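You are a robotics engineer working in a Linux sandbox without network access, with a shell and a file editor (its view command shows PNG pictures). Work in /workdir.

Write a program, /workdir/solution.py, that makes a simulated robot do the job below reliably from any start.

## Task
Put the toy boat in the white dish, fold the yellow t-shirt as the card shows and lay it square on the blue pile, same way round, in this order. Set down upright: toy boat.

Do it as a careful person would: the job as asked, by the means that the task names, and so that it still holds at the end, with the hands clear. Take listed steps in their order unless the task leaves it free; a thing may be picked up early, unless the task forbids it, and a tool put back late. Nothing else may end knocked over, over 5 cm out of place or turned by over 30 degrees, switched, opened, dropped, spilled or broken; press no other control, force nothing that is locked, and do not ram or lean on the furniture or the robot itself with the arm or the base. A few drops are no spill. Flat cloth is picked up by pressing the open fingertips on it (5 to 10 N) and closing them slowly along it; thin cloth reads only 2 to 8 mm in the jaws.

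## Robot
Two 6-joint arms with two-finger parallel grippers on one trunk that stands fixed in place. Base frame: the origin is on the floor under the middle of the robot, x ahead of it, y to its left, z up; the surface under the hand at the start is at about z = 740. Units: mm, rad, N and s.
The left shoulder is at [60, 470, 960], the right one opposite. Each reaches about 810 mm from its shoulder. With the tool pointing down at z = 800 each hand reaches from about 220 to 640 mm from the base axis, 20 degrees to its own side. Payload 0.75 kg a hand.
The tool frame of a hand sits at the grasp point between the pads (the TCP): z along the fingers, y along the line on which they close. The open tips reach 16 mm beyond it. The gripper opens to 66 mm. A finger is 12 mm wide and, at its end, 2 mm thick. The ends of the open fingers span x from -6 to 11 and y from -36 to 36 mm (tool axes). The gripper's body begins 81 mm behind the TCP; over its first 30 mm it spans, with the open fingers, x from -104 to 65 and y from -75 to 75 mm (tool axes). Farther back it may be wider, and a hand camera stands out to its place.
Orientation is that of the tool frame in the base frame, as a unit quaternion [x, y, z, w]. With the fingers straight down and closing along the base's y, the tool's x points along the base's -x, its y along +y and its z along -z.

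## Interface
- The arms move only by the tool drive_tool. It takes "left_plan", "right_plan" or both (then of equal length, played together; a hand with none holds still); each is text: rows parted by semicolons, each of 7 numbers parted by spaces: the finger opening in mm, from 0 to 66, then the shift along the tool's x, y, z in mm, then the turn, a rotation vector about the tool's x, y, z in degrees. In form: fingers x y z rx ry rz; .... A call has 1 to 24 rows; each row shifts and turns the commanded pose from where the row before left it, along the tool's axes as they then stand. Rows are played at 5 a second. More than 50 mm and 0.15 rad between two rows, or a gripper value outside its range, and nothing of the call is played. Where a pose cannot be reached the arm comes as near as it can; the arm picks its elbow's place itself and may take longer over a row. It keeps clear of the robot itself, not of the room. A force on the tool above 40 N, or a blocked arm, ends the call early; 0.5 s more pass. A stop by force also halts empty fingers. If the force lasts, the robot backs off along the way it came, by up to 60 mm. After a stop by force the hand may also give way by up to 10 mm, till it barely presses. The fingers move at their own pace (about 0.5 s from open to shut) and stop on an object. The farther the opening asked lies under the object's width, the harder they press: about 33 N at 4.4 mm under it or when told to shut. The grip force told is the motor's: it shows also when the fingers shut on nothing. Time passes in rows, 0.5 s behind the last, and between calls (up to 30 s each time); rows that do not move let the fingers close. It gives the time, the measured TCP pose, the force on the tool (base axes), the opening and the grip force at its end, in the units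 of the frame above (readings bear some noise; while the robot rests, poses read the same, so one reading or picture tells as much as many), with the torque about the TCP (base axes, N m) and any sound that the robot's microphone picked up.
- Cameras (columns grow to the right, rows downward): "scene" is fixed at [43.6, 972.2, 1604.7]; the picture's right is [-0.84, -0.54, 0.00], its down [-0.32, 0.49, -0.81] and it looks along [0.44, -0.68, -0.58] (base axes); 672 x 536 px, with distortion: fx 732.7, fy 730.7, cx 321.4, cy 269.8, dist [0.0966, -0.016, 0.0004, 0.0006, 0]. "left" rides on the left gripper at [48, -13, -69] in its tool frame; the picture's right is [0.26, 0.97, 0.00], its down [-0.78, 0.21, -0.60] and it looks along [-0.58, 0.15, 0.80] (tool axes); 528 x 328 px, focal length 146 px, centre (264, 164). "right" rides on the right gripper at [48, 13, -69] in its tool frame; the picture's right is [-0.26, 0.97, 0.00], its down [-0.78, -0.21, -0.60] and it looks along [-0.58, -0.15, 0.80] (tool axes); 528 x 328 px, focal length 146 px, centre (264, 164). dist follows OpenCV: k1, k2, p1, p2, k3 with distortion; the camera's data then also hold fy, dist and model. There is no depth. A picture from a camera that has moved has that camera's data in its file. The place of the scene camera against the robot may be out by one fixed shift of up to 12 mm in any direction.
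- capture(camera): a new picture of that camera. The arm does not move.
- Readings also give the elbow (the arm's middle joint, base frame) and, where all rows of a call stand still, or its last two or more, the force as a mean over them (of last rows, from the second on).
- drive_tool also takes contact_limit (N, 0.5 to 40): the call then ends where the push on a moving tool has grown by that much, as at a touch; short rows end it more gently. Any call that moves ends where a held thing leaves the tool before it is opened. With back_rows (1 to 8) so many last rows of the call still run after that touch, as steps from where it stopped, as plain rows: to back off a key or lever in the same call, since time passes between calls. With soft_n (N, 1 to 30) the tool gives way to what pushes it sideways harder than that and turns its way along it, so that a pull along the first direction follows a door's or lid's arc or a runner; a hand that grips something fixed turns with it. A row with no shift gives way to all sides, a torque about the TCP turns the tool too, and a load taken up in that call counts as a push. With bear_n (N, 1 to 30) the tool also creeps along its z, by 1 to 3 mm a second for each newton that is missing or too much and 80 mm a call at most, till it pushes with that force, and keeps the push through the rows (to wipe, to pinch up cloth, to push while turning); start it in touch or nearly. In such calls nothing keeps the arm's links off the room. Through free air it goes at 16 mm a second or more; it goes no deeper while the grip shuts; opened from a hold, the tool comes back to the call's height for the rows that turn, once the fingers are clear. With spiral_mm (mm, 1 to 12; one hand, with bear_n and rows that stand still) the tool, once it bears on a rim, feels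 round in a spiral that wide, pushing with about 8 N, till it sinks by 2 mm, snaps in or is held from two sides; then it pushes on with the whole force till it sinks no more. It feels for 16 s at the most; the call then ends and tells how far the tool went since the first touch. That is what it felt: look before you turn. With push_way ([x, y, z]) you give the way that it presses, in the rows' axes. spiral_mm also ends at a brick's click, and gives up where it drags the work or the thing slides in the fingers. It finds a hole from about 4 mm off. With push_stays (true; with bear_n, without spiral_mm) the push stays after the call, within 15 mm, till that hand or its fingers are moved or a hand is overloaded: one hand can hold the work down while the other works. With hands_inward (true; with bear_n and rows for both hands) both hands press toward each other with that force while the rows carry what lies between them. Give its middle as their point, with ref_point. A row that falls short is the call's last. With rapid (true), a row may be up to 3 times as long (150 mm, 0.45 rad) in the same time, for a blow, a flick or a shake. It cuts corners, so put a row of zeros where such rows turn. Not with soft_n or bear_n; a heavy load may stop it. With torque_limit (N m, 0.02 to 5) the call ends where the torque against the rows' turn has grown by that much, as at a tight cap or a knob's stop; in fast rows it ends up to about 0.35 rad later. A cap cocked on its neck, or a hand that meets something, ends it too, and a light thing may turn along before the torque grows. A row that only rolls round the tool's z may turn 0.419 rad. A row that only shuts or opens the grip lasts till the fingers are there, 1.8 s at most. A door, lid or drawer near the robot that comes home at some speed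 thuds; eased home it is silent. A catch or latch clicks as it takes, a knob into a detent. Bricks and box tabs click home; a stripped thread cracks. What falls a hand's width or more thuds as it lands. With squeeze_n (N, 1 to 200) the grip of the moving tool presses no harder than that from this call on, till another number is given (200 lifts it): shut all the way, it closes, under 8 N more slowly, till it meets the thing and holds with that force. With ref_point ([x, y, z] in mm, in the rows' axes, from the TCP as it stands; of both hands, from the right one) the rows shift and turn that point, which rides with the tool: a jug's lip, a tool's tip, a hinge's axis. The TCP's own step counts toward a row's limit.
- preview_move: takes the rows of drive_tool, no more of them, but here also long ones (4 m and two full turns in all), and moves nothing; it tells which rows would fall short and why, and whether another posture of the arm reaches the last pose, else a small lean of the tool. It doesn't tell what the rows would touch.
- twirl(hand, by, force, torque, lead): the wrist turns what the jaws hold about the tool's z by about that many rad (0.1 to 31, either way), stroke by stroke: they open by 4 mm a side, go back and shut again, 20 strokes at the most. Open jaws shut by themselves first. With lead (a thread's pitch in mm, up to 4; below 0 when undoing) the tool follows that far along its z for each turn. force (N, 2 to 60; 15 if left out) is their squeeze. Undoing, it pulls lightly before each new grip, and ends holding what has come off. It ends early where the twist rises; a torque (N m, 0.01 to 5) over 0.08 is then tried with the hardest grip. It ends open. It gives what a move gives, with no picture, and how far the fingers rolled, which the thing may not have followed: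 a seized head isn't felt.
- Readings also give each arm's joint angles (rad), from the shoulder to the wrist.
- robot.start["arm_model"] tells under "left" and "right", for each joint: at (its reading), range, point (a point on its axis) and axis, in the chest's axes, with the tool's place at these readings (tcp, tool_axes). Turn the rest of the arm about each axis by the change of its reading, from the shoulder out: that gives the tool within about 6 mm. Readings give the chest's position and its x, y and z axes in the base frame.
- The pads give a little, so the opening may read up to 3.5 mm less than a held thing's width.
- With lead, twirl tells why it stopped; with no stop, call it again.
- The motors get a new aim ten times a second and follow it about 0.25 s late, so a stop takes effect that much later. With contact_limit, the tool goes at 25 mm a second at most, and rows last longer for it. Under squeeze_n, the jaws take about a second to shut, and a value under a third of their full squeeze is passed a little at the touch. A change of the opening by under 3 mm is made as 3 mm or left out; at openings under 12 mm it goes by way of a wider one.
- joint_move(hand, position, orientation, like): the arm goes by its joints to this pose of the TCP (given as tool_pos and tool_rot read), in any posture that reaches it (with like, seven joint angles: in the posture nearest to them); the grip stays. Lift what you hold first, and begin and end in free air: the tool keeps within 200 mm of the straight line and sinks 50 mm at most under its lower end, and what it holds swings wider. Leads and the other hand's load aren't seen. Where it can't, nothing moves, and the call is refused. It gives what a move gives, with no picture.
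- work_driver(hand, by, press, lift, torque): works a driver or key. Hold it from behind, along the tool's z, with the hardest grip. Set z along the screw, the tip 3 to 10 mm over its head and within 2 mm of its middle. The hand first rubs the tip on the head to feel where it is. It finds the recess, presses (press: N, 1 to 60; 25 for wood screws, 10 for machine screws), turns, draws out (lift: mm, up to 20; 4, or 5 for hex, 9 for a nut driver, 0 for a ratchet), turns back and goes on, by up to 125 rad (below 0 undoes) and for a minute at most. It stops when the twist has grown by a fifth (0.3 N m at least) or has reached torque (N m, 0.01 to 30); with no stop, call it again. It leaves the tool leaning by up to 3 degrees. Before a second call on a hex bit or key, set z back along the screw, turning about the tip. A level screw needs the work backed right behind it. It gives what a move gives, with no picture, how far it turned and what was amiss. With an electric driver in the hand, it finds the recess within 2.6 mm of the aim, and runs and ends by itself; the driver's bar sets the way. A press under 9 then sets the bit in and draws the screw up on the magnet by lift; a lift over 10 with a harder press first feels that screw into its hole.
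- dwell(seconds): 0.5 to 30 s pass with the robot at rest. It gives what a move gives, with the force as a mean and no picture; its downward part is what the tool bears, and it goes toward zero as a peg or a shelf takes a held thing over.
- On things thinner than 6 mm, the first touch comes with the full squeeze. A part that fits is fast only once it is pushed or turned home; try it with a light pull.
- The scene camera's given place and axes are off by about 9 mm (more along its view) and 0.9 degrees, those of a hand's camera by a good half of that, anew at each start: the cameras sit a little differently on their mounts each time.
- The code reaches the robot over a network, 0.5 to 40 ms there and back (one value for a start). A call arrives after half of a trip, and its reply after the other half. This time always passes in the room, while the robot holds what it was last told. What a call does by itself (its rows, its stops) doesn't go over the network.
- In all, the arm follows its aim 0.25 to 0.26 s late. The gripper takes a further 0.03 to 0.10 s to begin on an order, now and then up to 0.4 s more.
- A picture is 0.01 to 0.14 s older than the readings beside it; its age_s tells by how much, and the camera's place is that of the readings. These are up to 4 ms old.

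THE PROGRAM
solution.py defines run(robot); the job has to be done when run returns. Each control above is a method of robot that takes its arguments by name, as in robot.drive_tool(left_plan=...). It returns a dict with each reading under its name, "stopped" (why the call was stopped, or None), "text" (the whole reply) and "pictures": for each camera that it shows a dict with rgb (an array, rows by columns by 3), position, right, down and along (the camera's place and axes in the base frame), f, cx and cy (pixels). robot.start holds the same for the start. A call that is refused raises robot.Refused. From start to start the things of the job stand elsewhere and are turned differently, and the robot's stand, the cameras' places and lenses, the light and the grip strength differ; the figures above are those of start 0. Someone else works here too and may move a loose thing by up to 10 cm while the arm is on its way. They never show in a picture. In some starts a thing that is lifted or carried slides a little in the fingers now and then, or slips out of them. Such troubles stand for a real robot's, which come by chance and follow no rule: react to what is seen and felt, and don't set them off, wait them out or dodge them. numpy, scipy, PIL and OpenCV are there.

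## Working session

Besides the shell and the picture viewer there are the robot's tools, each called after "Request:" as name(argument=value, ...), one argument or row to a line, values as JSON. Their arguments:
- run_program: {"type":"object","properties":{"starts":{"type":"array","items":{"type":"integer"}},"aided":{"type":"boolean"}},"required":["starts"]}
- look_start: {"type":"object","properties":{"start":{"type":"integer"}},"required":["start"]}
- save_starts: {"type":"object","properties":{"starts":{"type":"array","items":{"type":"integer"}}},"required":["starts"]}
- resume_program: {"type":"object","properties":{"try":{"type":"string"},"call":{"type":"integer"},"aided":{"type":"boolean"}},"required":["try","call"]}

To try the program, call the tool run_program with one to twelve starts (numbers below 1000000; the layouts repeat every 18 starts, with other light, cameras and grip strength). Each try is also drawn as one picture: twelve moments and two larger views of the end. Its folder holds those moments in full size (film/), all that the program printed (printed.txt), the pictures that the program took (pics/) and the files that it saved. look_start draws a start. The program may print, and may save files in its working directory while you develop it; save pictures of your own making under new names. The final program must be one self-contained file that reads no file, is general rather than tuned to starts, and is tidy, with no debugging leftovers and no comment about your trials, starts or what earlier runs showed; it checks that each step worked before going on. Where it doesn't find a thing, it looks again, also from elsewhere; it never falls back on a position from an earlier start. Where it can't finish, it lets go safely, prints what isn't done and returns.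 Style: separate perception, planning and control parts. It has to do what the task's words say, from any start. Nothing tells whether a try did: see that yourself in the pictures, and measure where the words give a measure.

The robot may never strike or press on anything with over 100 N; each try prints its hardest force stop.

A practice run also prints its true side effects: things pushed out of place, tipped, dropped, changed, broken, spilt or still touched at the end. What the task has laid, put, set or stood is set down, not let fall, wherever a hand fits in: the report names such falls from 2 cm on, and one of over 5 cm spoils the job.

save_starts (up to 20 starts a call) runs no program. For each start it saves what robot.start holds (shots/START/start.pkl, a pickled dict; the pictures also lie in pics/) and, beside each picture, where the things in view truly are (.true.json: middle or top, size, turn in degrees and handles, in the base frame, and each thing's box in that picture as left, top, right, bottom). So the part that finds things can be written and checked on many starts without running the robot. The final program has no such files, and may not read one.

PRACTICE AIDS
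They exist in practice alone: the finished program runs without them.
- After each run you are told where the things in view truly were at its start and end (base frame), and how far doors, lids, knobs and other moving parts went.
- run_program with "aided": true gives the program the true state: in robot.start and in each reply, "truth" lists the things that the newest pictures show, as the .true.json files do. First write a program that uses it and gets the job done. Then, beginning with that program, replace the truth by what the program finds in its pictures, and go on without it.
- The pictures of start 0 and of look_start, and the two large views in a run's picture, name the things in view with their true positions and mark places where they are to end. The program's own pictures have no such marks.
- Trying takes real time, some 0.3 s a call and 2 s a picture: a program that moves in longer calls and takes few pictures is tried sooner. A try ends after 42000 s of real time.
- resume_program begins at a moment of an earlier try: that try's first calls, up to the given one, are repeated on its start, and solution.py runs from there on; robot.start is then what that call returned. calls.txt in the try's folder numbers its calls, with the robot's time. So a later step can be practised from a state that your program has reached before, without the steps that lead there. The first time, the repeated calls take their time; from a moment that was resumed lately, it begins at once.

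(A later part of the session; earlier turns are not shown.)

```bash
cd /workdir/dev; cat src/p55_clothplan.py
```

```text
# ======================================================================================
# Planning: where the shirt is laid
# ======================================================================================

PINCH_REACH = 720.0
EDGE_INSET = 12.0
FOLD_AT = 223.0
PULL = 105.0
HEAP_AREA = 45000.0
ROUNDED_EDGE = np.array([5.0, 12.0])
NEAT_EDGE, NEAT_OVERHANG, NEAT_TURN = 25.0, 15.0, 0.16
SHIRT_FOOTPRINT = traced([(0, 52), (45, 135), (110, 222), (190, 195), (180, 158), (430, 156), (430, -156),
                          (180, -158), (190, -195), (110, -222), (45, -135), (0, -52)], 30)
STRIP_FOOTPRINT = traced([(15, 55), (45, 85), (430, 90), (440, 0), (430, -158), (45, -135), (15, -55)], 30)
STRIP_REACHES = [("left", (420, 70), 672), ("right", (420, -70), 695), ("right", (385, -146), 705)]


def spare_reach(hand, tips):
    """How much farther from its shoulder the hand could bring its fingertips; less so close to the trunk."""
    tips = np.asarray(tips)
    height = tips[..., 2] - TABLE_Z
    most = np.interp(height, [0, 50, 160, 260, 360, 460, 520], [722, 752, 778, 778, 768, 740, 718])
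    cramped = np.maximum(270 - 0.3 * height - tips[..., 0], 0) * (tips[..., 2] < TRUNK_TOP)
    return most - 1.7 * cramped - norm(tips[..., :2] - SHOULDER[hand][:2])


def shift_into_reach(tips):
    """The same small shift added to all of {hand: point}, so that the hands get there."""
    shift = np.zeros(3)
    for _ in range(20):
        for hand, tip in tips.items():
            spare = spare_reach(hand, tip + shift)
            shift[:2] -= 0.5 * min(spare, 0) * unit(spare_reach(hand, tip + shift + np.eye(2, 3)) - spare)
            shift[0] += max(215 - (tip + shift)[0], 0) * (tip[2] < TRUNK_TOP + 20)
    return {hand: tip + shift for hand, tip in tips.items()}


def free_table(room):
    """For each cell of the ROOM grid, how far cloth lying there is from harm."""
    return np.minimum.reduce([room.pile.distance(ROOM.xy), room.dish.distance(ROOM.xy) - 12,
                              room.card.distance(ROOM.xy) - 10, ROOM.depth(ROOM.fill(room.table)) + 30,
                              ROOM.xy[..., 0] - TRUNK_FACE])


def margins(room, origins, yaw, footprint, reaches):
    """For each origin, the room to spare round a footprint and in the (hand, point, distance) reaches."""
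    spare = [ROOM.sample(free_table(room), origins[:, None] + turned(footprint, yaw), -100.0).min(axis=1)]
    spare += [most - norm(origins + turned(point, yaw) - SHOULDER[hand][:2]) for hand, point, most in reaches]
    return -10 * np.logaddexp.reduce(-np.array(spare) / 10)


def best_frame(room, grid, yaws, footprint, reaches):
    """Of the frames with an origin on the grid and one of the yaws (degrees), the one with most to spare, and how much."""
    origins, yaws = grid.xy.reshape(-1, 2), np.radians(yaws)
    spare = np.array([margins(room, origins, yaw, footprint, reaches) for yaw in yaws])
    best_yaw, best_origin = np.unravel_index(spare.argmax(), spare.shape)
    print('best_frame', origins[best_origin], np.degrees(yaws[best_yaw]), spare.max())  #DBG
    return Frame(origins[best_origin], yaws[best_yaw]), spare.max()


def plan_open_lay(room):
    """Where a shirt that hangs from two tips first touches the table; it is laid from there along -u."""
    footprint = traced([(-350, 250), (-290, 250), (-240, 175), (-90, 175), (-90, -175), (-240, -175),
                        (-290, -250), (-350, -250)], 30)
    return best_frame(room, Grid((480, -340), (660, 0), 10), np.arange(-15, 31, 5), footprint,
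                      [("left", (0, 200), 735), ("right", (0, -200), 735),
                       ("left", (-110, 150), 690), ("right", (-110, -150), 690)])[0]


def plan_hem_swap(room):
    """Where the hem is put down so that either hand reaches either corner; u points away from the body."""
    footprint = traced([(20, 170), (20, -170), (-250, -170), (-250, 170), (20, 170)], 30)
    return best_frame(room, Grid((340, -140), (460, 60), 10), np.arange(70, 101, 5), footprint,
                      [(hand, (0, v), PINCH_REACH) for hand in HANDS for v in (-150, 150)] + [("left", (-180, 150), 750)])[0]


def plan_sleeve_grasps(cloth, room, outward, hung_upright, luck):
    """The two tips of the cloth that are likeliest its sleeves: sharp, far apart and away from the hem.

    A heap's largest lobe is rather the collar. Laid down, a shirt has what hung lowest farthest `outward`:
    the hem if it `hung_upright`, or lies long and ends broad; else a sleeve. `luck` varies the choice.
    """
    tips, hem, ahead = cloth.tips(0.06), cloth.stitched_edge(), cloth.points @ outward
    if len(tips) < 2:
        return None
    points = np.array([tip for tip, _, _ in tips])
    worth = np.array([450 * sharpness + luck() for _, _, sharpness in tips])
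    share = (points @ outward - ahead.min()) / np.ptp(ahead)
    if CLOTH.area(cloth.mask) < HEAP_AREA:
        worth[np.argmin([np.sum(norm(cloth.points - point) < 100) for point in points])] -= 125
    elif hung_upright:
        worth += np.interp(share, [0, 0.3, 0.55, 0.72], [0, 130, 130, -400])
    else:
        breadth = np.ptp(cloth.points[ahead > ahead.max() - 60] @ left_of(outward))
        worth += share * (520 - np.interp(np.ptp(ahead), [250, 350], [0, 450]) - np.interp(breadth, [130, 210], [0, 270]))
        if len(hem):
            worth += np.interp(len(hem), [15, 45], [0, 1.6]) * np.minimum(cKDTree(hem).query(points)[0], 200)

    def score(pair):
        left, right = points[list(pair)]
        return worth[list(pair)].sum() + norm(left - right) + 0.1 * (left - right)[1]

    for pair in sorted(itertools.permutations(range(len(tips)), 2), key=score, reverse=True):
        grasps = {hand: off_the_things(room, Grasp(points[k] + direction(tips[k][1]) * 16, tips[k][1]))
                  for hand, k in zip(HANDS, pair)}
        if None not in grasps.values() and takeable(room, grasps):
            return grasps
    return None


def plan_hem_grasps(cloth, room, frame, face_up):
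    """The hem's corners, each for the hand that has to hold it if the shirt is to be laid face down; or None."""
    corners = {}
    for hand in HANDS:
        side = MIRROR[hand] if face_up else -MIRROR[hand]
        outward = frame.yaw + side * np.pi / 4
        gap = norm(cloth.points - frame.world((LENGTH, side * HALF_WIDTH)))
        if gap.min() > 90:
            return None
        corners[hand] = Grasp(cloth.farthest(direction(outward), gap < gap.min() + 72, 24), outward + np.pi)
    grasps = {hand: off_the_things(room, corner) for hand, corner in corners.items()}
    plausible = 1.6 * HALF_WIDTH < norm(corners["left"].point - corners["right"].point) < 2.08 * HALF_WIDTH
    return grasps if plausible and None not in grasps.values() else None


def takeable(room, grasps):
    """Whether both hands can pinch at their grasps at once, without crossing."""
    apart = grasps["left"].point - grasps["right"].point
    return (all(norm(grasp.point - SHOULDER[hand][:2]) < PINCH_REACH for hand, grasp in grasps.items())
            and apart[1] > -80 and norm(apart) > 140 and pinch_poses(room, grasps, TABLE_Z) is not None)


def fold_line(u):
    """How far from the shirt's middle its sides are folded in. The hem's half is narrower, to stay hidden."""
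    return np.interp(u, [150, 420], [93, 80])


def folded_in(point):
    """Where a pinched point of the shirt's side has to be taken, with what the pinch and the bend use up."""
    u, v = point
    return np.array([u - 2, np.sign(v) * (fold_line(u) - 26 - 0.44 * (abs(v) - fold_line(u)))])


def plan_strip(room, frame, sleeve):
    """Where to draw the shirt by its left side, so that both hands reach what the later folds need.

    A long pull is best, as it unrolls a right sleeve that lies tucked under.
    """
    shifts = Grid((-40, 0), (70, 150), 5).xy.reshape(-1, 2)
    best, best_score = frame, -np.inf
    for turn in np.radians(np.arange(-6, 11, 2)):
        pulls = shifts[(np.abs(shifts[:, 0]) <= 10 + 0.6 * shifts[:, 1]) & (shifts[:, 1] + turn * LENGTH >= 0)]
        origins, yaw = frame.world(pulls), frame.yaw + turn
        hem_down = spare_reach("left", at_height(origins + turned((40, 66), yaw), TABLE_Z + 44))
        off_dish = room.dish.distance(origins[:, None] + turned(SIDE_SEAM + (20, 0), yaw)).min(axis=1) - 8
        off_trunk = [(origins[:, 0] - 235) / 3, (origins[:, 0] + turned(sleeve, yaw)[0] - 212) / 1.5]
        spares = [margins(room, origins, yaw, STRIP_FOOTPRINT, STRIP_REACHES), hem_down / 2, off_dish, *off_trunk]
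        score = np.minimum(spares, 0).sum(axis=0) - np.abs(pulls - (0, PULL)) @ (0.05, 0.2) - 40 * abs(turn)
        if score.max() > best_score:
            best, best_score = Frame(origins[score.argmax()], yaw), score.max()
    print('strip', frame, frame.local(best.centre), round(np.degrees(best.yaw - frame.yaw)), round(best_score))  #DBG
    return best


def hem_path(frame, tip, yaw, drawn):
    """Points that take a pinched corner of the hem, which has been `drawn` nearer before, over toward the collar.

    Jaws that close across the strip leave a loop of slack, so such a hand stops earlier.
    The path bears left, as the pinch has pushed the strip to the right.
    """
    start, v = frame.local(tip)
    end = 2 * (FOLD_AT + 18 + 23 * np.cos(yaw - frame.yaw) ** 2) - start - drawn
    share, heights = np.array([0.04, 0.2, 0.45, 0.68, 0.88, 1.0]), np.array([30, 80, 112, 112, 76, 44])
    return np.column_stack([frame.world([(start + (end - start) * t, v + 7 * np.sqrt(t)) for t in share]), TABLE_Z + heights])


def plumb_point(frame, tips):
    """The place on the collar that will hang straight under the fold, once the hem has been let go at {hand: tip}.

    On the side where it lies slacker, a pinch of the fold gathers less of the collar's half.
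    """
    return frame.world((0, 0.4 * (frame.local(tips["right"]) - frame.local(tips["left"]))[0]))


def plan_fold_grasps(cloth, package):
    """Where the hands take the package by its fold: near enough to the sides to catch the flaps as well."""
    local, grasps = package.local(cloth.points), {}
    for hand in HANDS:
        side = -MIRROR[hand]
        v = side * (np.percentile(side * local[np.abs(local[:, 0] - package.size[0] / 2 + 45) < 15, 1], 99) - 23)
        u = local[np.abs(local[:, 1] - v) < 8, 0].max() - 19
        grasps[hand] = Grasp(package.world((u, v)), package.yaw + np.pi, package.yaw - side * np.pi / 2)
    return grasps


def laying_paths(collar, holds):
    """For each hand, the (u, v, height) on the pile that lay the package down taut, collar first.

    It hangs from `holds`, {hand: point}, with the collar straight under their middle.
    """
    frame = Frame(collar, heading(sum(holds.values()) / 2 - collar))
    grips = {hand: frame.local(point) + (6, -4 * MIRROR[hand]) for hand, point in holds.items()}
    far_end = 55 + np.mean([length for length, _ in grips.values()]) / 2
    paths = {}
    for hand, (length, v) in grips.items():
        first, last = far_end - 9, far_end - length
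        paths[hand] = np.array([(first + 6, v, length + 36), (first, v, length + 4), ((first + last) / 2, v, length / 2 + 12),
                                (last + 16, v, 44), (last, v, 20)])
    return paths


def over_pile(pile, points):
    return np.concatenate([pile.world(points[..., :2]), PILE_TOP + points[..., 2:]], axis=-1)


def drawn_in(pile, paths):
    """The laying paths, begun nearer where the left hand would have to roll so far that cloth works out of its jaws."""
    by = np.clip(norm((over_pile(pile, paths["left"][0]) - SHOULDER["left"])[:2]) - 695, 0, 42)
    return {hand: np.vstack([path[:2] - by * np.array([(1, 0, 0.6), (1, 0, 1)]), path[2:]]) for hand, path in paths.items()}


def plan_pile_place(pile, paths):
    """The pile, shifted to its right as far as it takes for both hands to follow their paths over it."""
    for aside in np.arange(0.0, 240.0, 4.0):
        place = pile._replace(centre=pile.world((0, -aside)))
        if all(spare_reach(hand, over_pile(place, path)).min() >= 0 for hand, path in paths.items()):
            return place
    raise Trouble("the pile is out of reach")


def pushing_poses(pile, place):
    """First and last pose of two spread fingertips that push the pile sideways to a place, and square with it."""
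    way = np.sign(pile.local(place.centre)[1])
    axes = tool_axes(place.yaw - np.pi / 2, -0.35 * way)
    touch = -way * (place.size[1] / 2 + 11)
    return [tip_pose(at_height(point, TABLE_Z + 13), axes)
            for point in (pile.world((4, touch - 26 * way)), place.world((4, touch + 4 * way)))]


def overhang(cloth, package):
    """How far anything sticks out of a folded shirt's box, over the line that most of a side follows, or over a notch in it."""
    sides = np.array([[cloth.edge(package, u, side) for u in np.linspace(-0.42, 0.3, 25) * package.size[0]] for side in (1, -1)])
    ring = outline_of(cloth.mask)[0]
    u, v = package.local(ring).T
    notches = CLOTH.sample(CLOTH.depth(CLOTH.fill(hull(CLOTH, cloth.mask))), ring[(u > -50) & (np.abs(v) > 66)])
    return max(package.distance(cloth.points).max(), *(sides.max(axis=1) - np.median(sides, axis=1)), *notches)


def worst_flaw(cloth, collar, pile):
    """What is least neat about a shirt on the pile: (its share of what the task allows, what it is)."""
    package = folded_box(cloth.mask, pile.yaw)
    target = Box(pile.world((3, 0)), pile.yaw, pile.size + ROUNDED_EDGE)
    edges = target.distance(along_sides(package, 0).mean(axis=0))
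    sides = cloth.depth(target.world([(u, side * target.size[1] / 2) for u in range(-70, 61, 10) for side in (1, -1)]))
    emblem = package.local(cloth.emblem())
    front_up = collar is not None and len(emblem) > 60 and emblem[:, 0].mean() < 0
    off_middle = abs((collar - package.centre) @ left_of(direction(pile.yaw))) if front_up else np.inf
    flaws = [(np.abs(package.size - target.size).max() / NEAT_EDGE, "it is not the size of the others"),
             (max(*np.abs(edges), *sides, *(-0.6 * sides)) / NEAT_EDGE, "its edges are not on the pile's"),
             (abs(package.yaw - pile.yaw) / NEAT_TURN, "it doesn't lie square on the pile"),
             (overhang(cloth, package) / NEAT_OVERHANG, "something sticks out"),
             (off_middle / NEAT_EDGE, "its collar doesn't show in the middle")]
    print('  size', package.size - target.size, 'edges', edges, 'sides', sides.min(), sides.max(), 'neck', collar is not None and package.local(collar), np.array([f[0] * 100 for f in flaws]))  #DBG
    return max(flaws)


def plan_flat_lay(room):
    """The shirt's frame for folding: the hands must reach its hem, also once it has been drawn to the left."""
    def plan(pull):
        offset = pull * direction(1.3)
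        return best_frame(room, Grid((200, -420), (330, -200), 6), np.arange(16, 44, 3),
                          np.vstack([SHIRT_FOOTPRINT, STRIP_FOOTPRINT + offset]),
                          [("left", (10, 146), 725), ("left", (415, 140), PINCH_REACH), ("right", (420, -146), PINCH_REACH)]
                          + [(hand, offset + point, most + 25) for hand, point, most in STRIP_REACHES])

    return max(map(plan, (110, 80, 50)), key=lambda option: min(option[1], 5))[0]
```

```bash
cd /workdir/dev; cat src/p47_shirt.py src/p40_see.py src/p00_head.py
```

```text
# ======================================================================================
# Perception: the yellow shirt
# ======================================================================================
# The shirt's frame has its origin between the collar's tips; u runs to the hem, v to the left.

LENGTH, HALF_WIDTH, ARMPIT = 432.0, 158.0, 185.0
CLOTH = Grid((60, -620), (780, 520), 2.0)


def traced(corners, spacing=10.0):
    """Evenly spaced points along a polyline."""
    corners = np.asarray(corners, float)
    way = np.concatenate([[0], np.cumsum(norm(np.diff(corners, axis=0)))])
    at = np.linspace(0, way[-1], int(way[-1] / spacing) + 2)
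    return np.column_stack([np.interp(at, way, corners[:, k]) for k in (0, 1)])


def mirrored(points):
    return np.asarray(points, float) * [1, -1]


HALF_COLLAR = traced([(13, 0), (10, 25), (1, 49), (15, 65)], 5)
COLLAR = np.vstack([HALF_COLLAR, mirrored(HALF_COLLAR)])
SHOULDER_SEAM = traced([(20, 75), (30, 100), (42, 130)])
SIDE_SEAM = traced([(ARMPIT + 20, HALF_WIDTH), (LENGTH - 30, HALF_WIDTH)])
HEM = traced([(LENGTH, -130), (LENGTH, 130)])
FLAT_OUTLINE = np.vstack([COLLAR, SHOULDER_SEAM, mirrored(SHOULDER_SEAM), SIDE_SEAM, mirrored(SIDE_SEAM), HEM])


HEM_END = np.vstack([HEM, SIDE_SEAM[-12:], mirrored(SIDE_SEAM[-12:])])
HEM_PANEL = Grid((LENGTH - 130, -130), (LENGTH - 34, 130), 4.0).xy.reshape(-1, 2)

Grasp = namedtuple("Grasp", "point inward facing", defaults=(None,))


def hem_frame(left, right):
    """The frame of a shirt with the hem's corners at these points."""
    yaw = heading(left - right) - np.pi / 2
    return Frame((left + right) / 2 - LENGTH * direction(yaw), yaw)


def outline_of(mask):
    """Points round a mask on the CLOTH grid, 4 mm apart and anticlockwise, and the inward normal at each."""
    cells = max(cv2.findContours(mask.astype(np.uint8), cv2.RETR_EXTERNAL, cv2.CHAIN_APPROX_NONE)[0], key=len)
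    ring = CLOTH.xy[cells[:, 0, 1], cells[:, 0, 0]]
    ring = ndimage.gaussian_filter1d(traced(np.vstack([ring, ring[:1]]), 4.0)[:-1], 2.0, axis=0, mode="wrap")
    return ring, turned(unit(np.roll(ring, -2, axis=0) - np.roll(ring, 2, axis=0)), np.pi / 2)


def folded_box(mask, yaw):
    """The rectangle that the edges of a folded shirt follow, with its long sides about along `yaw`."""
    ring, inward = outline_of(CLOTH.fill(hull(CLOTH, CLOTH.opened(mask, 6))))
    for _ in range(3):
        askew = wrap(2 * (heading(inward.T) - yaw) + np.pi) / 2
        yaw += np.average(askew, weights=np.exp(-(askew / 0.3) ** 2))
    low, high = np.percentile(turned(ring, -yaw), [7, 93], axis=0)
    return Box(turned((low + high) / 2, yaw), yaw, high - low)


def blue_mask(shots, z):
    picture, quality = mosaic(shots, CLOTH, z)
    return CLOTH.opened(is_blue(picture) & (quality > 0), 2)


def yellow_mask(shots, z):
    picture, quality = mosaic(shots, CLOTH, z)
    return CLOTH.opened(is_yellow(picture) & (quality > 0), 2)


def find_collar(shots, pile, z):
    """The collar's middle on a shirt that lies on the pile, by the dark, arched seam round its front; or None."""
    grid = Grid.around(pile.world((60, 0)), 140, 1.5)
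    picture, quality = mosaic(shots, grid, z)
    shade, cloth = shade_of(picture), grid.depth(is_yellow(picture) & (quality > 0)) > 4
    if not cloth.any():
        return None
    groove = cv2.GaussianBlur(shade, None, 2.6) - cv2.GaussianBlur(shade, None, 1.0)
    groove = np.tanh(groove / (3 * np.median(np.abs(groove[cloth])) + 1e-6)) * cloth
    stencil, angles = Grid.around((0, 0), 90, grid.cell), np.linspace(-1.35, 1.35, 60)
    best, best_match = None, 0.5
    for turn, depth, half_width in itertools.product(np.arange(-0.24, 0.25, 0.06), range(34, 59, 6), range(48, 57, 4)):
        arch = turned(np.column_stack([depth * (1 - np.cos(angles)), half_width * np.sin(angles)]), pile.yaw + turn)
        line = np.exp(-(cKDTree(traced(arch, 1.0)).query(stencil.xy, distance_upper_bound=5)[0] / 1.5) ** 2)
        match = cv2.filter2D(groove, -1, line / line.sum(), borderType=cv2.BORDER_CONSTANT)
        if match.max() > best_match:
            best, best_match = grid.xy.reshape(-1, 2)[match.argmax()] + (arch[0] + arch[-1]) / 2, match.max()
    return best


def shade_of(picture):
    return np.log(np.maximum(picture[..., :2].mean(axis=2), 0.02))


def slopes(function):
    """The Jacobian of a function that is only smooth over whole millimetres."""
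    return lambda x: np.array([function(x + h) - function(x - h) for h in np.eye(len(x))]).T / 2


class Cloth:
    """The yellow shirt as seen from above. Its outline is what the pictures agree on at height z."""

    def __init__(self, shots, room, z):
        self.shots, self.z = shots, z  #DBG
        own = (room.card.distance(CLOTH.xy) > 0) & (room.dish.distance(CLOTH.xy) > -5)
        off_pile = room.pile.distance(CLOTH.xy) > 12
        votes, prints, weights = np.zeros((3,) + CLOTH.shape)
        for shot in shots:
            picture, quality = flatten(shot, CLOTH, z)
            yellow = CLOTH.opened(is_yellow(picture) & own & (quality > 0), 2)
            coloured = is_red(picture) & own | is_blue(picture) & off_pile
            printed = coloured & (CLOTH.depth(yellow) > -30) & (room.dish.distance(CLOTH.xy) > 0)
            shirt = CLOTH.closed(yellow | printed, 4)
            shirt |= (CLOTH.depth(CLOTH.depth(shirt) > -70) > 70) & (CLOTH.depth(CLOTH.opened(printed, 4)) > -80)
            votes += quality * ndimage.binary_fill_holes(shirt)
            prints += quality * printed
            weights += quality
        self.mask = ndimage.binary_fill_holes(largest(CLOTH.opened(votes > 0.72 * weights, 4)))
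        self.printed = CLOTH.area(self.mask & (prints > 0.4 * weights))
        self.depth_map = CLOTH.depth(self.mask)
        self.points = CLOTH.xy[self.mask]
        self.picture = mosaic(shots, CLOTH, z)[0]
        self.shade = shade_of(self.picture)
        if CLOTH.area(self.mask) < 8000:
            raise Mishap("the shirt is not where it was expected")

    def emblem(self):
        """The points of the sailing boat that is printed on the chest of the folded shirt."""
        within = (CLOTH.depth(CLOTH.fill(hull(CLOTH, self.mask))) > 10) & (self.shade > -2.5)
        return CLOTH.xy[largest(CLOTH.opened(within & ~is_yellow(self.picture) & ~is_blue(self.picture), 2))]

    def depth(self, points):
        return CLOTH.sample(self.depth_map, points, -500.0)

    def fit(self, outline, guess):
        """The frame near `guess` that lays the outline's points best onto the cloth's edge."""
        def misses(x):
            return self.depth(Frame(x[:2], x[2] / 200).world(outline))

        x = np.append(guess.centre, guess.yaw * 200)
        for scale in (25.0, 8.0, 3.0):
            x = least_squares(misses, x, loss="cauchy", f_scale=scale, jac=slopes(misses)).x
        return Frame(x[:2], x[2] / 200)

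    def agreement(self, outline, frame, within=9.0):
        """The share of an outline that lies on the cloth's edge."""
        return np.mean(np.abs(self.depth(frame.world(outline))) < within)

    def creasing(self, points):
        """How strongly folds show in the shading at these points; about 0.04 for smooth cloth."""
        relief = cv2.GaussianBlur(self.shade, None, 1.0) - cv2.GaussianBlur(self.shade, None, 4.0)
        return np.percentile(np.abs(CLOTH.sample(relief, points)), 97)

    def stitched_edge(self):
        """The longest stretch of the outline that has a hem's stitching beside it, as points."""
        ring, inward = outline_of(self.mask)
        shade = CLOTH.sample(self.shade, ring[:, None] + inward[:, None] * np.arange(1.0, 27.0)[:, None])
        line = np.minimum(shade[:, :-10], shade[:, 10:]) - shade[:, 5:-5]
        line = ndimage.median_filter(ndimage.uniform_filter1d(line, 5, axis=0, mode="wrap").max(axis=1), 9, mode="wrap")
        bend = np.abs(wrap(np.roll(heading(inward.T), 4) - np.roll(heading(inward.T), -4)))
        stitched = (line > 0.022) & (bend < 0.6)
        start = np.argmin(stitched)
        return np.roll(ring, -start, axis=0)[largest(np.roll(stitched, -start))]

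    def tips(self, least=0.1):
        """The corners and lobes that stick out, as (tip, inward direction, sharpness)."""
        cover = cv2.filter2D(self.mask.astype(np.float32), -1, CLOTH.disc(44) / CLOTH.disc(44).sum())
        rim = CLOTH.xy[self.mask & (self.depth_map < 3)]
        sharpness = 0.5 - CLOTH.sample(cover, rim)
        found = []
        for k in np.argsort(-sharpness):
            if sharpness[k] > least and all(norm(rim[k] - tip) > 55 for tip, _, _ in found):
                near = self.points[norm(self.points - rim[k]) < 44]
                found.append((rim[k], heading(near.mean(axis=0) - rim[k]), sharpness[k]))
        return found

    def fitted_hem(self):
        """The shirt's frame by the outline of a smooth hem and the side seams next to it, or None."""
        best, best_score = None, 0.85
        for (a, _, _), (b, _, _) in itertools.permutations(self.tips(), 2):
            if 1.6 * HALF_WIDTH < norm(a - b) < 2.2 * HALF_WIDTH:
                frame = hem_frame(a, b)
                score = np.mean(self.depth(frame.world(HEM_PANEL)) > 0) ** 2
                if score > 0.6:
                    frame = self.fit(HEM_END, frame)
                    score *= self.agreement(HEM_END, frame, 14.0) * min(0.06 / self.creasing(frame.world(HEM_PANEL)), 1)
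                    if score > best_score:
                        best, best_score = frame, score
        return best

    def stitched_hem(self):
        """The shirt's frame by stitching that runs from one corner to another, farther than on a cuff; or None."""
        stitches, tips = self.stitched_edge(), np.array([tip for tip, _, _ in self.tips()])
        if len(stitches) < 45 or len(tips) < 2:
            return None
        gaps = norm(tips[:, None] - stitches[[-1, 0]])
        left, right = tips[gaps.argmin(axis=0)]
        return hem_frame(left, right) if gaps.min(axis=0).max() < 90 and 215 < norm(left - right) < 345 else None

    def edge(self, frame, u, side):
        """How far the cloth reaches to one side of a frame's axis at u (side +1: left, -1: right)."""
        local = frame.local(self.points)
        return (side * local[np.abs(local[:, 0] - u) < 6, 1]).max(initial=0.0)

    def farthest(self, way, among=None, band=18.0):
        """A point just inside the cloth where it reaches out farthest in a direction."""
        points = self.points if among is None else self.points[among]
        reach = points @ unit(way)
        tip = points[np.argmax(reach)]
        return points[(reach > reach.max() - band) & (norm(points - tip) < 2.5 * band)].mean(axis=0)


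# ======================================================================================
# Perception: views from above
# ======================================================================================

def clear_of_fingers(shots):
    """The part of a hand camera's picture that its open fingers leave free."""
    stack = np.array([cv2.blur(shot.rgb, (3, 3)) for shot in shots]).astype(int)
    level = stack.max(axis=3)
    black = (level < 90) & (level - stack.min(axis=3) < 12 + level // 8)
    fingers = (black.mean(axis=0) > 0.7).astype(np.uint8)
    fingers[:70] = 0
    fingers = cv2.dilate(cv2.morphologyEx(fingers, cv2.MORPH_OPEN, np.ones((3, 3))), np.ones((11, 11)))
    return np.cumsum(fingers, axis=0) == 0


class Grid:
    """Square cells over a part of the table; rows run along x, columns along y."""

    def __init__(self, low, high, cell):
        self.low, self.cell = np.array(low, float), cell
        self.shape = tuple(np.ceil((np.array(high) - self.low) / cell).astype(int) + 1)
        self.xy = self.low + np.moveaxis(np.indices(self.shape), 0, -1) * cell

    @classmethod
    def around(cls, centre, radius, cell):
        return cls(np.asarray(centre)[:2] - radius, np.asarray(centre)[:2] + radius, cell)

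    def sample(self, values, points, outside=0.0):
        index = (np.asarray(points, float)[..., :2] - self.low) / self.cell
        flat = ndimage.map_coordinates(np.asarray(values, np.float32), index.reshape(-1, 2).T, order=1, cval=outside)
        return flat.reshape(index.shape[:-1])

    def fill(self, polygon):
        mask = np.zeros(self.shape, np.uint8)
        corners = np.round((np.asarray(polygon)[:, 1::-1] - self.low[::-1]) / self.cell * 16).astype(np.int32)
        return cv2.fillPoly(mask, [corners], 1, shift=4) > 0

    def depth(self, mask):
        """Distance to the mask's outline: positive inside it, negative outside."""
        inner, outer = (cv2.distanceTransform(m.astype(np.uint8), cv2.DIST_L2, 0) for m in (mask, ~mask))
        return np.clip((inner - outer + np.where(mask, -0.5, 0.5)) * self.cell, -2000, 2000)

    def disc(self, radius):
        size = 2 * int(round(radius / self.cell)) + 1
        return cv2.getStructuringElement(cv2.MORPH_ELLIPSE, (size, size))

    def opened(self, mask, radius):
        return cv2.morphologyEx(mask.astype(np.uint8), cv2.MORPH_OPEN, self.disc(radius)) > 0

    def closed(self, mask, radius):
        return cv2.morphologyEx(mask.astype(np.uint8), cv2.MORPH_CLOSE, self.disc(radius)) > 0

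    def area(self, mask):
        return mask.sum() * self.cell ** 2


def largest(mask):
    labels, count = ndimage.label(mask)
    return labels == 1 + np.bincount(labels.ravel())[1:].argmax() if count else mask


def flatten(shot, grid, z):
    """A picture laid onto the level plane at z, and how well it shows each cell (0: not at all)."""
    points = at_height(grid.xy, z)
    pixels = shot.project(points).astype(np.float32)
    picture = cv2.remap(shot.colour, pixels, None, cv2.INTER_CUBIC)
    seen = cv2.remap(shot.free, pixels, None, cv2.INTER_LINEAR)
    sight = shot.position - points
    steepness = np.maximum(sight[..., 2], 0) / norm(sight)
    return picture, (seen * steepness ** 4 * (300 / norm(sight)) ** 2).astype(np.float32)


def mosaic(shots, grid, z, sharpness=4):
    """The pictures merged on a level plane, each cell mostly from the one that shows it best."""
    total, weights = np.zeros(grid.shape + (3,)), np.zeros(grid.shape)
    for shot in shots:
        picture, quality = flatten(shot, grid, z)
        weight = quality.astype(float) ** sharpness
        total += picture * weight[..., None]
        weights += weight
    return (total / np.maximum(weights, 1e-300)[..., None]).astype(np.float32), weights ** (1 / sharpness)


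def table_colour(rgb, free):
    """The commonest bright and nearly neutral colour in a picture."""
    pixels = rgb[free].astype(float)[::7] + 1
    top = pixels.max(axis=1)
    pale = pixels[(top > 60) & (top - pixels.min(axis=1) < 0.3 * top)]
    return np.median(pale, axis=0) if len(pale) > 300 else None


class Eyes:
    """Takes calibrated pictures whose colours are scaled so that the table is near (1, 1, 1)."""

    def __init__(self, arms, shots, errors):
        self.arms, self.errors = arms, errors
        self.free, self.tint = {}, {}
        for hand in HANDS:
            own = [shot for shot in shots if shot.hand == hand]
            clear = clear_of_fingers(own)
            inside = cv2.distanceTransform(np.pad(clear, 1).astype(np.uint8), cv2.DIST_L2, 3)[1:-1, 1:-1]
            self.free[hand] = np.clip((inside - 2) / 14, 0, 1)
            colours = [table_colour(shot.rgb, clear) for shot in own]
            self.tint[hand] = np.median([c for c in colours if c is not None], axis=0)
        for shot in shots:
            self.develop(shot)

    def develop(self, shot):
        shot.colour = (shot.rgb / self.tint[shot.hand]).astype(np.float32)
        level = shot.colour.max(axis=2)
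        black = (level < 0.42) & (level - shot.colour.min(axis=2) < 0.06 + 0.15 * level)
        black = cv2.dilate(cv2.morphologyEx(black.astype(np.uint8), cv2.MORPH_OPEN, np.ones((5, 5))), np.ones((5, 5)))
        shot.free = self.free[shot.hand] * np.where(black, 0.05, 1).astype(np.float32)
        return shot.place(self.errors[shot.hand])

    def shoot(self, hand):
        return self.develop(self.arms.capture(hand))


"""Put the toy boat in the dish, then fold the yellow t-shirt and lay it on the blue pile.

Parts: geometry and kinematics, control, perception, planning, and the job's steps.
Lengths are in mm, angles in rad, positions in the robot's base frame.
"""
import itertools
from collections import namedtuple

import cv2
import numpy as np
from scipy import ndimage
from scipy.optimize import least_squares
from scipy.spatial import cKDTree
from scipy.spatial.transform import Rotation

class DBG: pass  #DBG
HANDS = ("left", "right")
TABLE_Z = 740.0
PILE_TOP = TABLE_Z + 42
UP = np.array([0.0, 0.0, 1.0])


class Trouble(Exception):
    """A step of the job could not be done."""


class Mishap(Trouble):
    """Something did not go as a step expected; things have to be looked at afresh."""


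class OutOfReach(Mishap):
    """A planned move leads where an arm cannot go."""
```

```bash
cd /workdir/dev; cat src/p60_job.py src/p70_cloth.py
```

```text
# ======================================================================================
# The job: looking round
# ======================================================================================

# x, distance to the hand's own side, z, then yaw, lean and its azimuth in degrees inward
SURVEY_VIEWS = [(330, 170, 1090, 0, 8, 0), (400, 170, 1090, 10, 35, 10), (340, 160, 960, -30, 35, -5),
                (460, 190, 970, 45, 25, 50), (400, 320, 1100, 55, 35, 60), (310, 290, 990, 85, 25, 40),
                (400, 350, 950, 15, 35, 45), (340, 410, 1110, 0, 15, 0), (450, 250, 1060, -25, 25, 10),
                (250, 170, 1070, 10, 0, 0)]
SURVEY_SHIFTS = [(0, 0, 0), (35, 50, 30), (20, -50, 60)]
TRAVEL_STEP = 75.0


def survey_pose(hand, view):
    x, side, z, *angles = view
    yaw, lean, toward = np.radians(angles)
    return Pose(np.array([x, -MIRROR[hand] * side, z], float),
                tool_axes(MIRROR[hand] * yaw, lean, MIRROR[hand] * toward))


def parked(hand):
    return survey_pose(hand, (330, 370, 1000, 15, 0, 0))


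class Bench:
    """The robot at its table: arms, cameras and what stands where."""

    def __init__(self, robot):
        self.arms = Arms(robot)
        self.eyes = self.room = None
        self.busy = set()

    def survey(self):
        """Calibrates arms and cameras on a round of pictures, and finds the things in them."""
        arms = self.arms
        for hand in HANDS:
            arms.anchor(hand, survey_pose(hand, SURVEY_VIEWS[0]))
        for shift in SURVEY_SHIFTS:
            shots = []
            for view in SURVEY_VIEWS:
                arms.go({hand: moved(survey_pose(hand, view), np.array(shift)) for hand in HANDS})
                shots += [arms.capture(hand) for hand in HANDS]
            matches = Matches(shots)
            errors, agreeing = calibrate(matches)
            if agreeing >= 200:
                arms.set_offsets({hand: errors[hand][:6] for hand in HANDS})
                self.eyes = Eyes(arms, shots, errors)
                self.dump = (shots, errors, matches.points())  #DBG
                self.room = find_room(shots, matches.points())
                if self.room is not None:
                    return shots
        raise Trouble("the table, the card, the pile or the dish can't be made out")

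    def travel(self, poses, grips={}):
        """Takes empty hands to new poses, high enough over the things; the other hand makes room."""
        arms, poses = self.arms, dict(poses)
        for hand in list(poses):
            if other(hand) not in set(poses) | self.busy and norm(arms.goal[other(hand)].p - poses[hand].p) < 420:
                poses[other(hand)] = parked(other(hand))
        for hand in arms.adrift & set(poses):
            arms.move(Leg({hand: moved(arms.goal[hand], UP * max(TABLE_Z + 150 - arms.goal[hand].p[2], 0))}))
            arms.anchor(hand, arms.goal[hand])
        try:
            self._hop(poses, grips)
        except OutOfReach:
            self._hop({hand: parked(hand) for hand in poses}, {})
            self._hop(poses, grips)

    def _hop(self, poses, grips):
        arms, legs = self.arms, []
        for share in (0.15, 0.85):
            via = {}
            for hand, pose in poses.items():
                between = blend(arms.goal[hand], pose, share)
                floor = TABLE_Z + min(125, 30 + 0.6 * norm((pose.p - arms.goal[hand].p)[:2]))
                via[hand] = moved(between, UP * max(floor - between.p[2], 0))
            legs.append(Leg(via, grips if share > 0.5 else {}, TRAVEL_STEP))
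        arms.move(*legs, Leg(poses, step=40), Leg())

    def look(self, targets, distance, yaw=None):
        """One picture for each hand and its target."""
        self.travel({hand: view_pose(hand, target, distance, yaw) for hand, target in targets.items()},
                    dict.fromkeys(targets, OPEN))
        return [self.eyes.shoot(hand) for hand in targets]

    def withdraw(self):
        self.travel({hand: parked(hand) for hand in HANDS}, dict.fromkeys(HANDS, OPEN))


# ======================================================================================
# The job: the boat
# ======================================================================================

SEARCH_SPOTS = [(450, -250), (450, 0), (450, 250), (560, -350), (600, -100), (600, 200), (300, -150), (400, -500)]


class BoatJob:
    """Stands the boat in the dish; where one hand can't reach both, the other takes over on the way."""

    def __init__(self, bench, shots):
        self.bench, self.arms = bench, bench.arms
        self.shirt = find_yellow(shots, bench.room, TABLE_Z + 25)
        boat = find_boat(shots, BENCH)
        self.near = boat.centre if boat else np.array(SEARCH_SPOTS[0])
        self.nudged = self.stood = False

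    def locate(self, name, find, near, distance):
        """Measures a thing from close above; if it isn't near, looks all over the table for it."""
        spots, target, close = iter([near, *np.array(SEARCH_SPOTS)]), near, True
        for _ in range(14):
            shots = self.bench.look({nearest_hand(target): at_height(target, DECK_Z)}, distance if close else 380)
            thing = find(shots, Grid.around(target, 150, 1.25) if close else BENCH)
            if thing and close and norm(thing.centre - target) < 40:
                return thing
            target, close = thing.centre if thing else next(spots, None), thing is not None
            if target is None:
                break
        raise Trouble(f"the {name} can't be found")

    def locate_dish(self):
        room = self.bench.room
        dish = self.locate("dish", lambda shots, grid: find_dish(shots, grid, [room.card, room.pile]), room.dish.centre, 290)
        print('dish', dish, DBG.R.truth.get('white dish', {}).get('centre'))  #DBG
        self.bench.room = room._replace(dish=dish)

    def locate_boat(self):
        boat = self.locate("boat", find_boat, self.near, 220)
        print('boat', boat, DBG.R.truth.get('toy boat', {}).get('centre'))  #DBG
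        self.near = boat.centre
        return boat

    def nudge_dish(self, hand, first, last):
        arms = self.arms
        self.bench.travel({hand: moved(first, UP * 45)}, {hand: 30.0})
        if rim_shows(self.bench.eyes.shoot(hand), self.bench.room.dish):
            arms.move(Leg({hand: moved(first, UP * 8)}, {hand: SHUT}, step=12))
            arms.settle([hand])
            arms.move(Leg({hand: first}), Leg({hand: last}, step=7))
            print('nudged', tip_of(first), tip_of(last), arms.tip(hand) - tip_of(last), arms.force[hand])  #DBG
            arms.move(Leg({hand: moved(blend(last, first, 0.4), UP * 50)}, step=15))
            self.nudged = True

    def take(self, hand, pose, opening):
        arms = self.arms
        self.bench.travel({hand: moved(pose, UP * 40)}, {hand: opening})
        if not arms.move(Leg({hand: moved(pose, UP * 6)}, step=12)):
            raise Mishap("something is in the fingers' way")
        arms.settle([hand])
        arms.move(Leg({hand: pose}), Leg(grips={hand: SHUT}), squeeze_n=20)
        print('grip', arms.opening[hand], arms.tip(hand) - tip_of(pose))  #DBG
        if not 12 < arms.opening[hand] < 38:
            raise Mishap("the fingers missed the boat")

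    def bring(self, hand, start, end):
        """Carries the boat low over the table, to just above where it is to stand."""
        route = low_route(tip_of(start)[:2], tip_of(end)[:2], obstacle_heights(self.bench.room, self.shirt))
        joints = np.linspace(inverse(hand, start), inverse(hand, end), len(route))
        ground = min(tip_of(start)[2], tip_of(end)[2]) + 2
        held = self.arms.move(*(Leg({hand: tip_pose([x, y, ground + lift], forward(hand, q).R)}, step=35)
                                for q, (x, y, lift) in zip(joints, route)), Leg())
        self.near = self.arms.tip(hand)[:2]
        if not held or self.arms.opening[hand] < 12:
            raise Mishap("the boat slipped or the move was cut short")

    def set_down(self, hand, pose):
        arms = self.arms
        arms.move(Leg({hand: moved(pose, UP * 12)}, step=20))
        arms.settle([hand])
        arms.move(Leg({hand: moved(pose, -UP * 2)}, step=7), Leg())
        print('down', arms.opening[hand], arms.tip(hand) - tip_of(pose), arms.force[hand])  #DBG

    def let_go(self, hand):
        """Opens the fingers, once whatever they still hold is down."""
        arms = self.arms
        if 12 < arms.opening[hand] < 45 and arms.tip(hand)[2] > TABLE_Z + 30:
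            arms.move(Leg({hand: moved(arms.goal[hand], UP * (TABLE_Z + 10 - arms.tip(hand)[2]))}, step=8), contact_limit=6)
        arms.move(Leg(grips={hand: 46.0}), Leg(), Leg({hand: moved(arms.goal[hand], UP * 70)}, step=25), squeeze_n=200)

    def carry(self, hand, take, stand, opening):
        dish = self.bench.room.dish
        self.stood = False
        self.take(hand, take, opening)
        self.bring(hand, take, stand)
        if dish.distance(tip_of(stand)) < 0 and not rim_shows(self.bench.eyes.shoot(hand), dish):
            print("The dish has been moved.")
            self.bring(hand, stand, take)
            stand = take
        self.set_down(hand, stand)
        self.stood = True

    def check(self):
        self.locate_dish()
        boat = self.locate_boat()
        if self.bench.room.dish.distance(boat.centre) > 0:
            raise Trouble("it is seen beside it")
        if not isinstance(boat, UprightBoat):
            raise Trouble("it looks tipped over")

    def run(self):
        """Goes on until the boat is seen in the dish; one that has slipped into it is stood there afresh."""
        for _ in range(10):
            self.locate_dish()
            boat, room = self.locate_boat(), self.bench.room
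            in_dish = room.dish.distance(boat.world(HULL_PLAN)).max() < 6
            if in_dish and (self.stood or plan_boat(room, self.shirt, boat) is None):
                return
            nudge = None if self.nudged or in_dish else plan_dish_nudge(room, self.shirt, boat)
            if nudge:
                self.nudge_dish(*nudge)
                continue
            plan = plan_boat(room, self.shirt, boat)
            if plan is None:
                raise Trouble("the boat or the dish is out of reach")
            try:
                self.carry(*plan)
            except Mishap as mishap:
                print("Trying again:", mishap)
            self.let_go(plan.hand)
        raise Trouble("the boat is not in the dish")


# ======================================================================================
# The job: handling cloth
# ======================================================================================

MIDDLE = np.array([400.0, -120.0])
EMPTY, THIN_PINCH = 0.85, 1.5
UNDER_THE_TIPS = np.s_[30:112, 170:360]


class ClothHands:
    """Pinches, carries and lets go of cloth with one hand or both.

    `tips` and `axes` hold where the last planned leg leaves each hand that grips the cloth.
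    """

    def __init__(self, bench):
        self.bench, self.arms = bench, bench.arms
        self.tips, self.axes = {}, {}

    def _press_and_shut(self, poses, opening, firmly, spared):
        """Presses the open fingertips on the cloth and shuts them; leaning ones slide ahead as they press.

        The hands follow the closing jaws, so that these draw in no cloth from the `spared` direction.
        """
        arms = self.arms
        poses = {hand: moved(pose, at_height(pose.R[:, 2], 0) * -15) for hand, pose in poses.items()}
        self.bench.travel({h: moved(pose, UP * 45) for h, pose in poses.items()}, dict.fromkeys(poses, opening))
        arms.move(Leg({h: moved(pose, UP * 16) for h, pose in poses.items()}, step=15))
        if any(arms.tip(hand)[2] > tip_of(pose)[2] + 32 for hand, pose in poses.items()):
            raise Mishap("something is in the fingers' way")
        arms.settle(list(poses), tries=1)
        arms.move(Leg({h: moved(pose, -UP * 2) for h, pose in poses.items()}, step=9))
        arms.move(Leg(grips=dict.fromkeys(poses, opening), rows=4), bear_n=10.0 if firmly else 7.0)
        t0 = arms.time  #DBG
        steps = np.linspace(opening, SHUT, int(np.ceil(opening / (6 if firmly else 9))) + 1)[1:]
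        easing = 0.4 if firmly else 1.1
        follow = {h: at_height(spared, 0) * abs(pose.R[:2, 1] @ spared) / 2 for h, pose in poses.items()}
        arms.move(*(Leg({h: moved(pose, UP * (easing * k - 1) + follow[h] * (opening - grip)) for h, pose in poses.items()},
                        dict.fromkeys(poses, grip)) for k, grip in enumerate([*steps, SHUT])))
        print('  shut %.1f' % (arms.time - t0), *[(h, arms.opening[h], arms.robot.last[h + '_grasp_force'], tip_of(poses[h]), arms.tip(h) - tip_of(poses[h]), round(np.degrees(yaw_of(poses[h].R))), round(np.degrees(np.arccos(-poses[h].R[2, 2])))) for h in poses], 'FIRM' * firmly)  #DBG
        for hand in poses:
            arms.book_creep(hand)
            self.tips[hand], self.axes[hand] = tip_of(arms.goal[hand]), arms.goal[hand].R
        self.bench.busy = set(self.tips)

    def _pinch_poses(self, grasps, z):
        """Poses for both hands, or for one at a time where the grasps lie close; then the first leans out of the way."""
        room = self.bench.room
        poses = pinch_poses(room, grasps, z, {hand: self.arms.goal[hand] for hand in self.tips})
        if poses is None and all(pinch_choices(room, hand, grasp, z) for hand, grasp in grasps.items()):
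            if not self.tips:
                return pinch_poses(room, {"right": grasps["right"]}, z)
            (holder,), (grasp,) = self.tips, grasps.values()
            self.axes[holder] = leaned(self.arms.goal[holder], 0.55, heading(grasp.point - self.tips[holder][:2])).R
            self.carry(self.shift(UP * 20, 15))
            poses = pinch_poses(room, grasps, z, {holder: self.arms.goal[holder]})
        if poses is None:
            raise Mishap("the cloth is out of reach")
        return poses

    def pinch(self, grasps, opening=32.0, z=TABLE_Z, spared=(0, 0)):
        """Pinches up cloth with each hand at its grasp; one that stays empty tries harder, and a little farther in."""
        misses = {hand: 0 for hand in grasps if hand not in self.tips}
        while misses:
            if max(misses.values()) > 2:
                raise Mishap("the fingers don't catch the cloth")
            poses = self._pinch_poses({hand: inside(grasps[hand], 11.0 * count, (0.0, 0.5, -0.5)[count])
                                       for hand, count in misses.items()}, z)
            count = max(misses[hand] for hand in poses)
            self._press_and_shut(poses, min(opening + 11.0 * count, OPEN), count > 0, spared)
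            self.release([hand for hand in poses if self.arms.opening[hand] < THIN_PINCH])
            misses = {hand: count + (hand in poses) for hand, count in misses.items() if hand not in self.tips}

    def leg(self, tips, step=30.0):
        """Takes the fingertips straight to {hand: point}."""
        self.tips.update(tips)
        card = self.bench.room.card
        return [Leg({hand: off_the_card(tip_pose(tip, self.axes[hand]), card) for hand, tip in tips.items()}, step=step)]

    def shift(self, by, step=30.0):
        return self.leg({hand: tip + by for hand, tip in self.tips.items()}, step)

    def straighten(self):
        """From here on the hands lean no more than their reach demands."""
        self.axes = {hand: tool_axes(yaw_of(self.axes[hand])) for hand in self.tips}

    def span(self):
        return norm(self.tips["left"] - self.tips["right"])

    def lift_apart(self, height, span):
        """Raises both hands and draws them at least `span` apart."""
        out = unit(self.tips["left"] - self.tips["right"]) * max(span - self.span(), 0) / 2
        return self.leg(shift_into_reach({hand: tip + UP * height - MIRROR[hand] * out for hand, tip in self.tips.items()}))

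    def arc(self, ends, heights):
        """Takes the fingertips to {hand: point} on half an ellipse each, as a page is turned."""
        starts, legs = {hand: self.tips[hand] for hand in ends}, []
        for angle in np.linspace(0, np.pi, 7)[1:]:
            share, tips = (1 - np.cos(angle)) / 2, {}
            for hand, start in starts.items():
                z = np.interp(angle, [0, np.pi / 2], [TABLE_Z + 5, ends[hand][2]]) + heights[hand] * np.sin(angle)
                tips[hand] = at_height(start * (1 - share) + ends[hand] * share, max(z, start[2]) if share < 0.6 else z)
            legs += self.leg(tips, 22)
        return legs

    def pair(self, frame, u, span, z, step, upright=False):
        """Takes both hands to either side of a frame's axis, turning them about their middle."""
        middle, apart = (self.tips["left"] + self.tips["right"]) / 2, self.tips["left"] - self.tips["right"]
        turn = wrap(frame.yaw + np.pi / 2 - heading(apart))
        pieces, most_twist, legs = int(abs(turn) / 0.35) + 1, 0.9 if upright else 1.45, []
        for t in np.arange(1, pieces + 1) / pieces:
            half = at_height(direction(heading(apart) + turn * t), 0) * (norm(apart) * (1 - t) + span * t) / 2
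            centre = middle * (1 - t) + at_height(frame.world((u, 0)), z) * t
            tips = shift_into_reach({"left": centre + half, "right": centre - half})
            for hand in HANDS:
                twist = wrap(yaw_of(self.axes[hand]) - azimuth(hand, tips[hand]))
                axes = rot_z(np.clip(twist + turn / pieces, -most_twist, most_twist) - twist) @ self.axes[hand]
                self.axes[hand] = tool_axes(yaw_of(axes)) if upright else axes
            legs += self.leg(tips, step)
        return legs

    def carry(self, *ways):
        """Plays lists of legs and checks that the cloth is still held."""
        if not self.arms.move(*itertools.chain(*ways)) or any(self.arms.opening[hand] < EMPTY for hand in self.tips):
            raise Mishap("the cloth slipped or the move was cut short")

    def release(self, hands=None, opening=28.0, away={}):
        """Opens the fingers and lifts them off, first a little way aside if `away` says so."""
        arms, hands = self.arms, list(self.tips) if hands is None else hands
        if not hands:
            return
        aside = {hand: moved(arms.goal[hand], at_height(away.get(hand, (0, 0)), 0)) for hand in hands}
        arms.move(Leg(grips=dict.fromkeys(hands, opening)), Leg(),
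                  *(Leg({hand: moved(aside[hand], UP * rise) for hand in hands}, step=step) for rise, step in ((6, 15), (70, 32))))
        for hand in hands:
            del self.tips[hand]
        self.bench.busy = set(self.tips)

    def true_up(self):
        """Works off each hand's sag and their common drift, but not the cloth's pull between them; gives what it added."""
        wanted = dict(self.tips)
        for _ in range(3):
            off = {hand: self.arms.tip(hand) - tip for hand, tip in wanted.items()}
            print('  true up', off)  #DBG
            drift = sum(off.values()) / 2
            if norm(drift[:2]) < 3 and abs((off["left"] - off["right"])[2]) < 2.5:
                break
            self.carry(self.leg({hand: self.tips[hand] - at_height(drift, off[hand][2]) for hand in wanted}))
        return {hand: self.tips[hand] - tip for hand, tip in wanted.items()}

    def snagged(self, hand):
        """Whether cloth hangs on a fingertip: it then moves with the jaws, which end shut on it."""
        yellow = []
        for grip in (OPEN, SHUT):
            self.arms.move(Leg(grips={hand: grip}, rows=3))
            yellow.append(is_yellow(self.bench.eyes.shoot(hand).colour[UNDER_THE_TIPS]))
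        print('snag', hand, ndimage.binary_opening(yellow[0] ^ yellow[1], iterations=2).sum(), yellow[0].sum(), self.arms.opening[hand])  #DBG
        return ndimage.binary_opening(yellow[0] ^ yellow[1], iterations=2).sum() > 250

    def put_down(self):
        """Lets go of whatever is held or snagged; cloth that hangs is first lowered onto the middle of the table."""
        arms = self.arms
        high = [hand for hand in HANDS if arms.tip(hand)[2] > TABLE_Z + 130]
        holding = [hand for hand in high if hand in self.tips and arms.opening[hand] > EMPTY] or list(filter(self.snagged, high))
        if holding:
            hand = max(holding, key=arms.opening.get)
            if other(hand) in self.tips:
                self.release([other(hand)])
            self.bench.travel({other(hand): parked(other(hand))})
            self.axes[hand] = tool_axes(azimuth(hand, MIDDLE))
            above = shift_into_reach({hand: at_height(arms.tip(hand), TABLE_Z + 450)})
            arms.move(*self.leg(above), *self.leg({hand: at_height(MIDDLE + (0, -60), TABLE_Z + 350)}),
                      *self.leg({hand: at_height(MIDDLE + (0, 60), TABLE_Z + 50)}))
        self.release()
```

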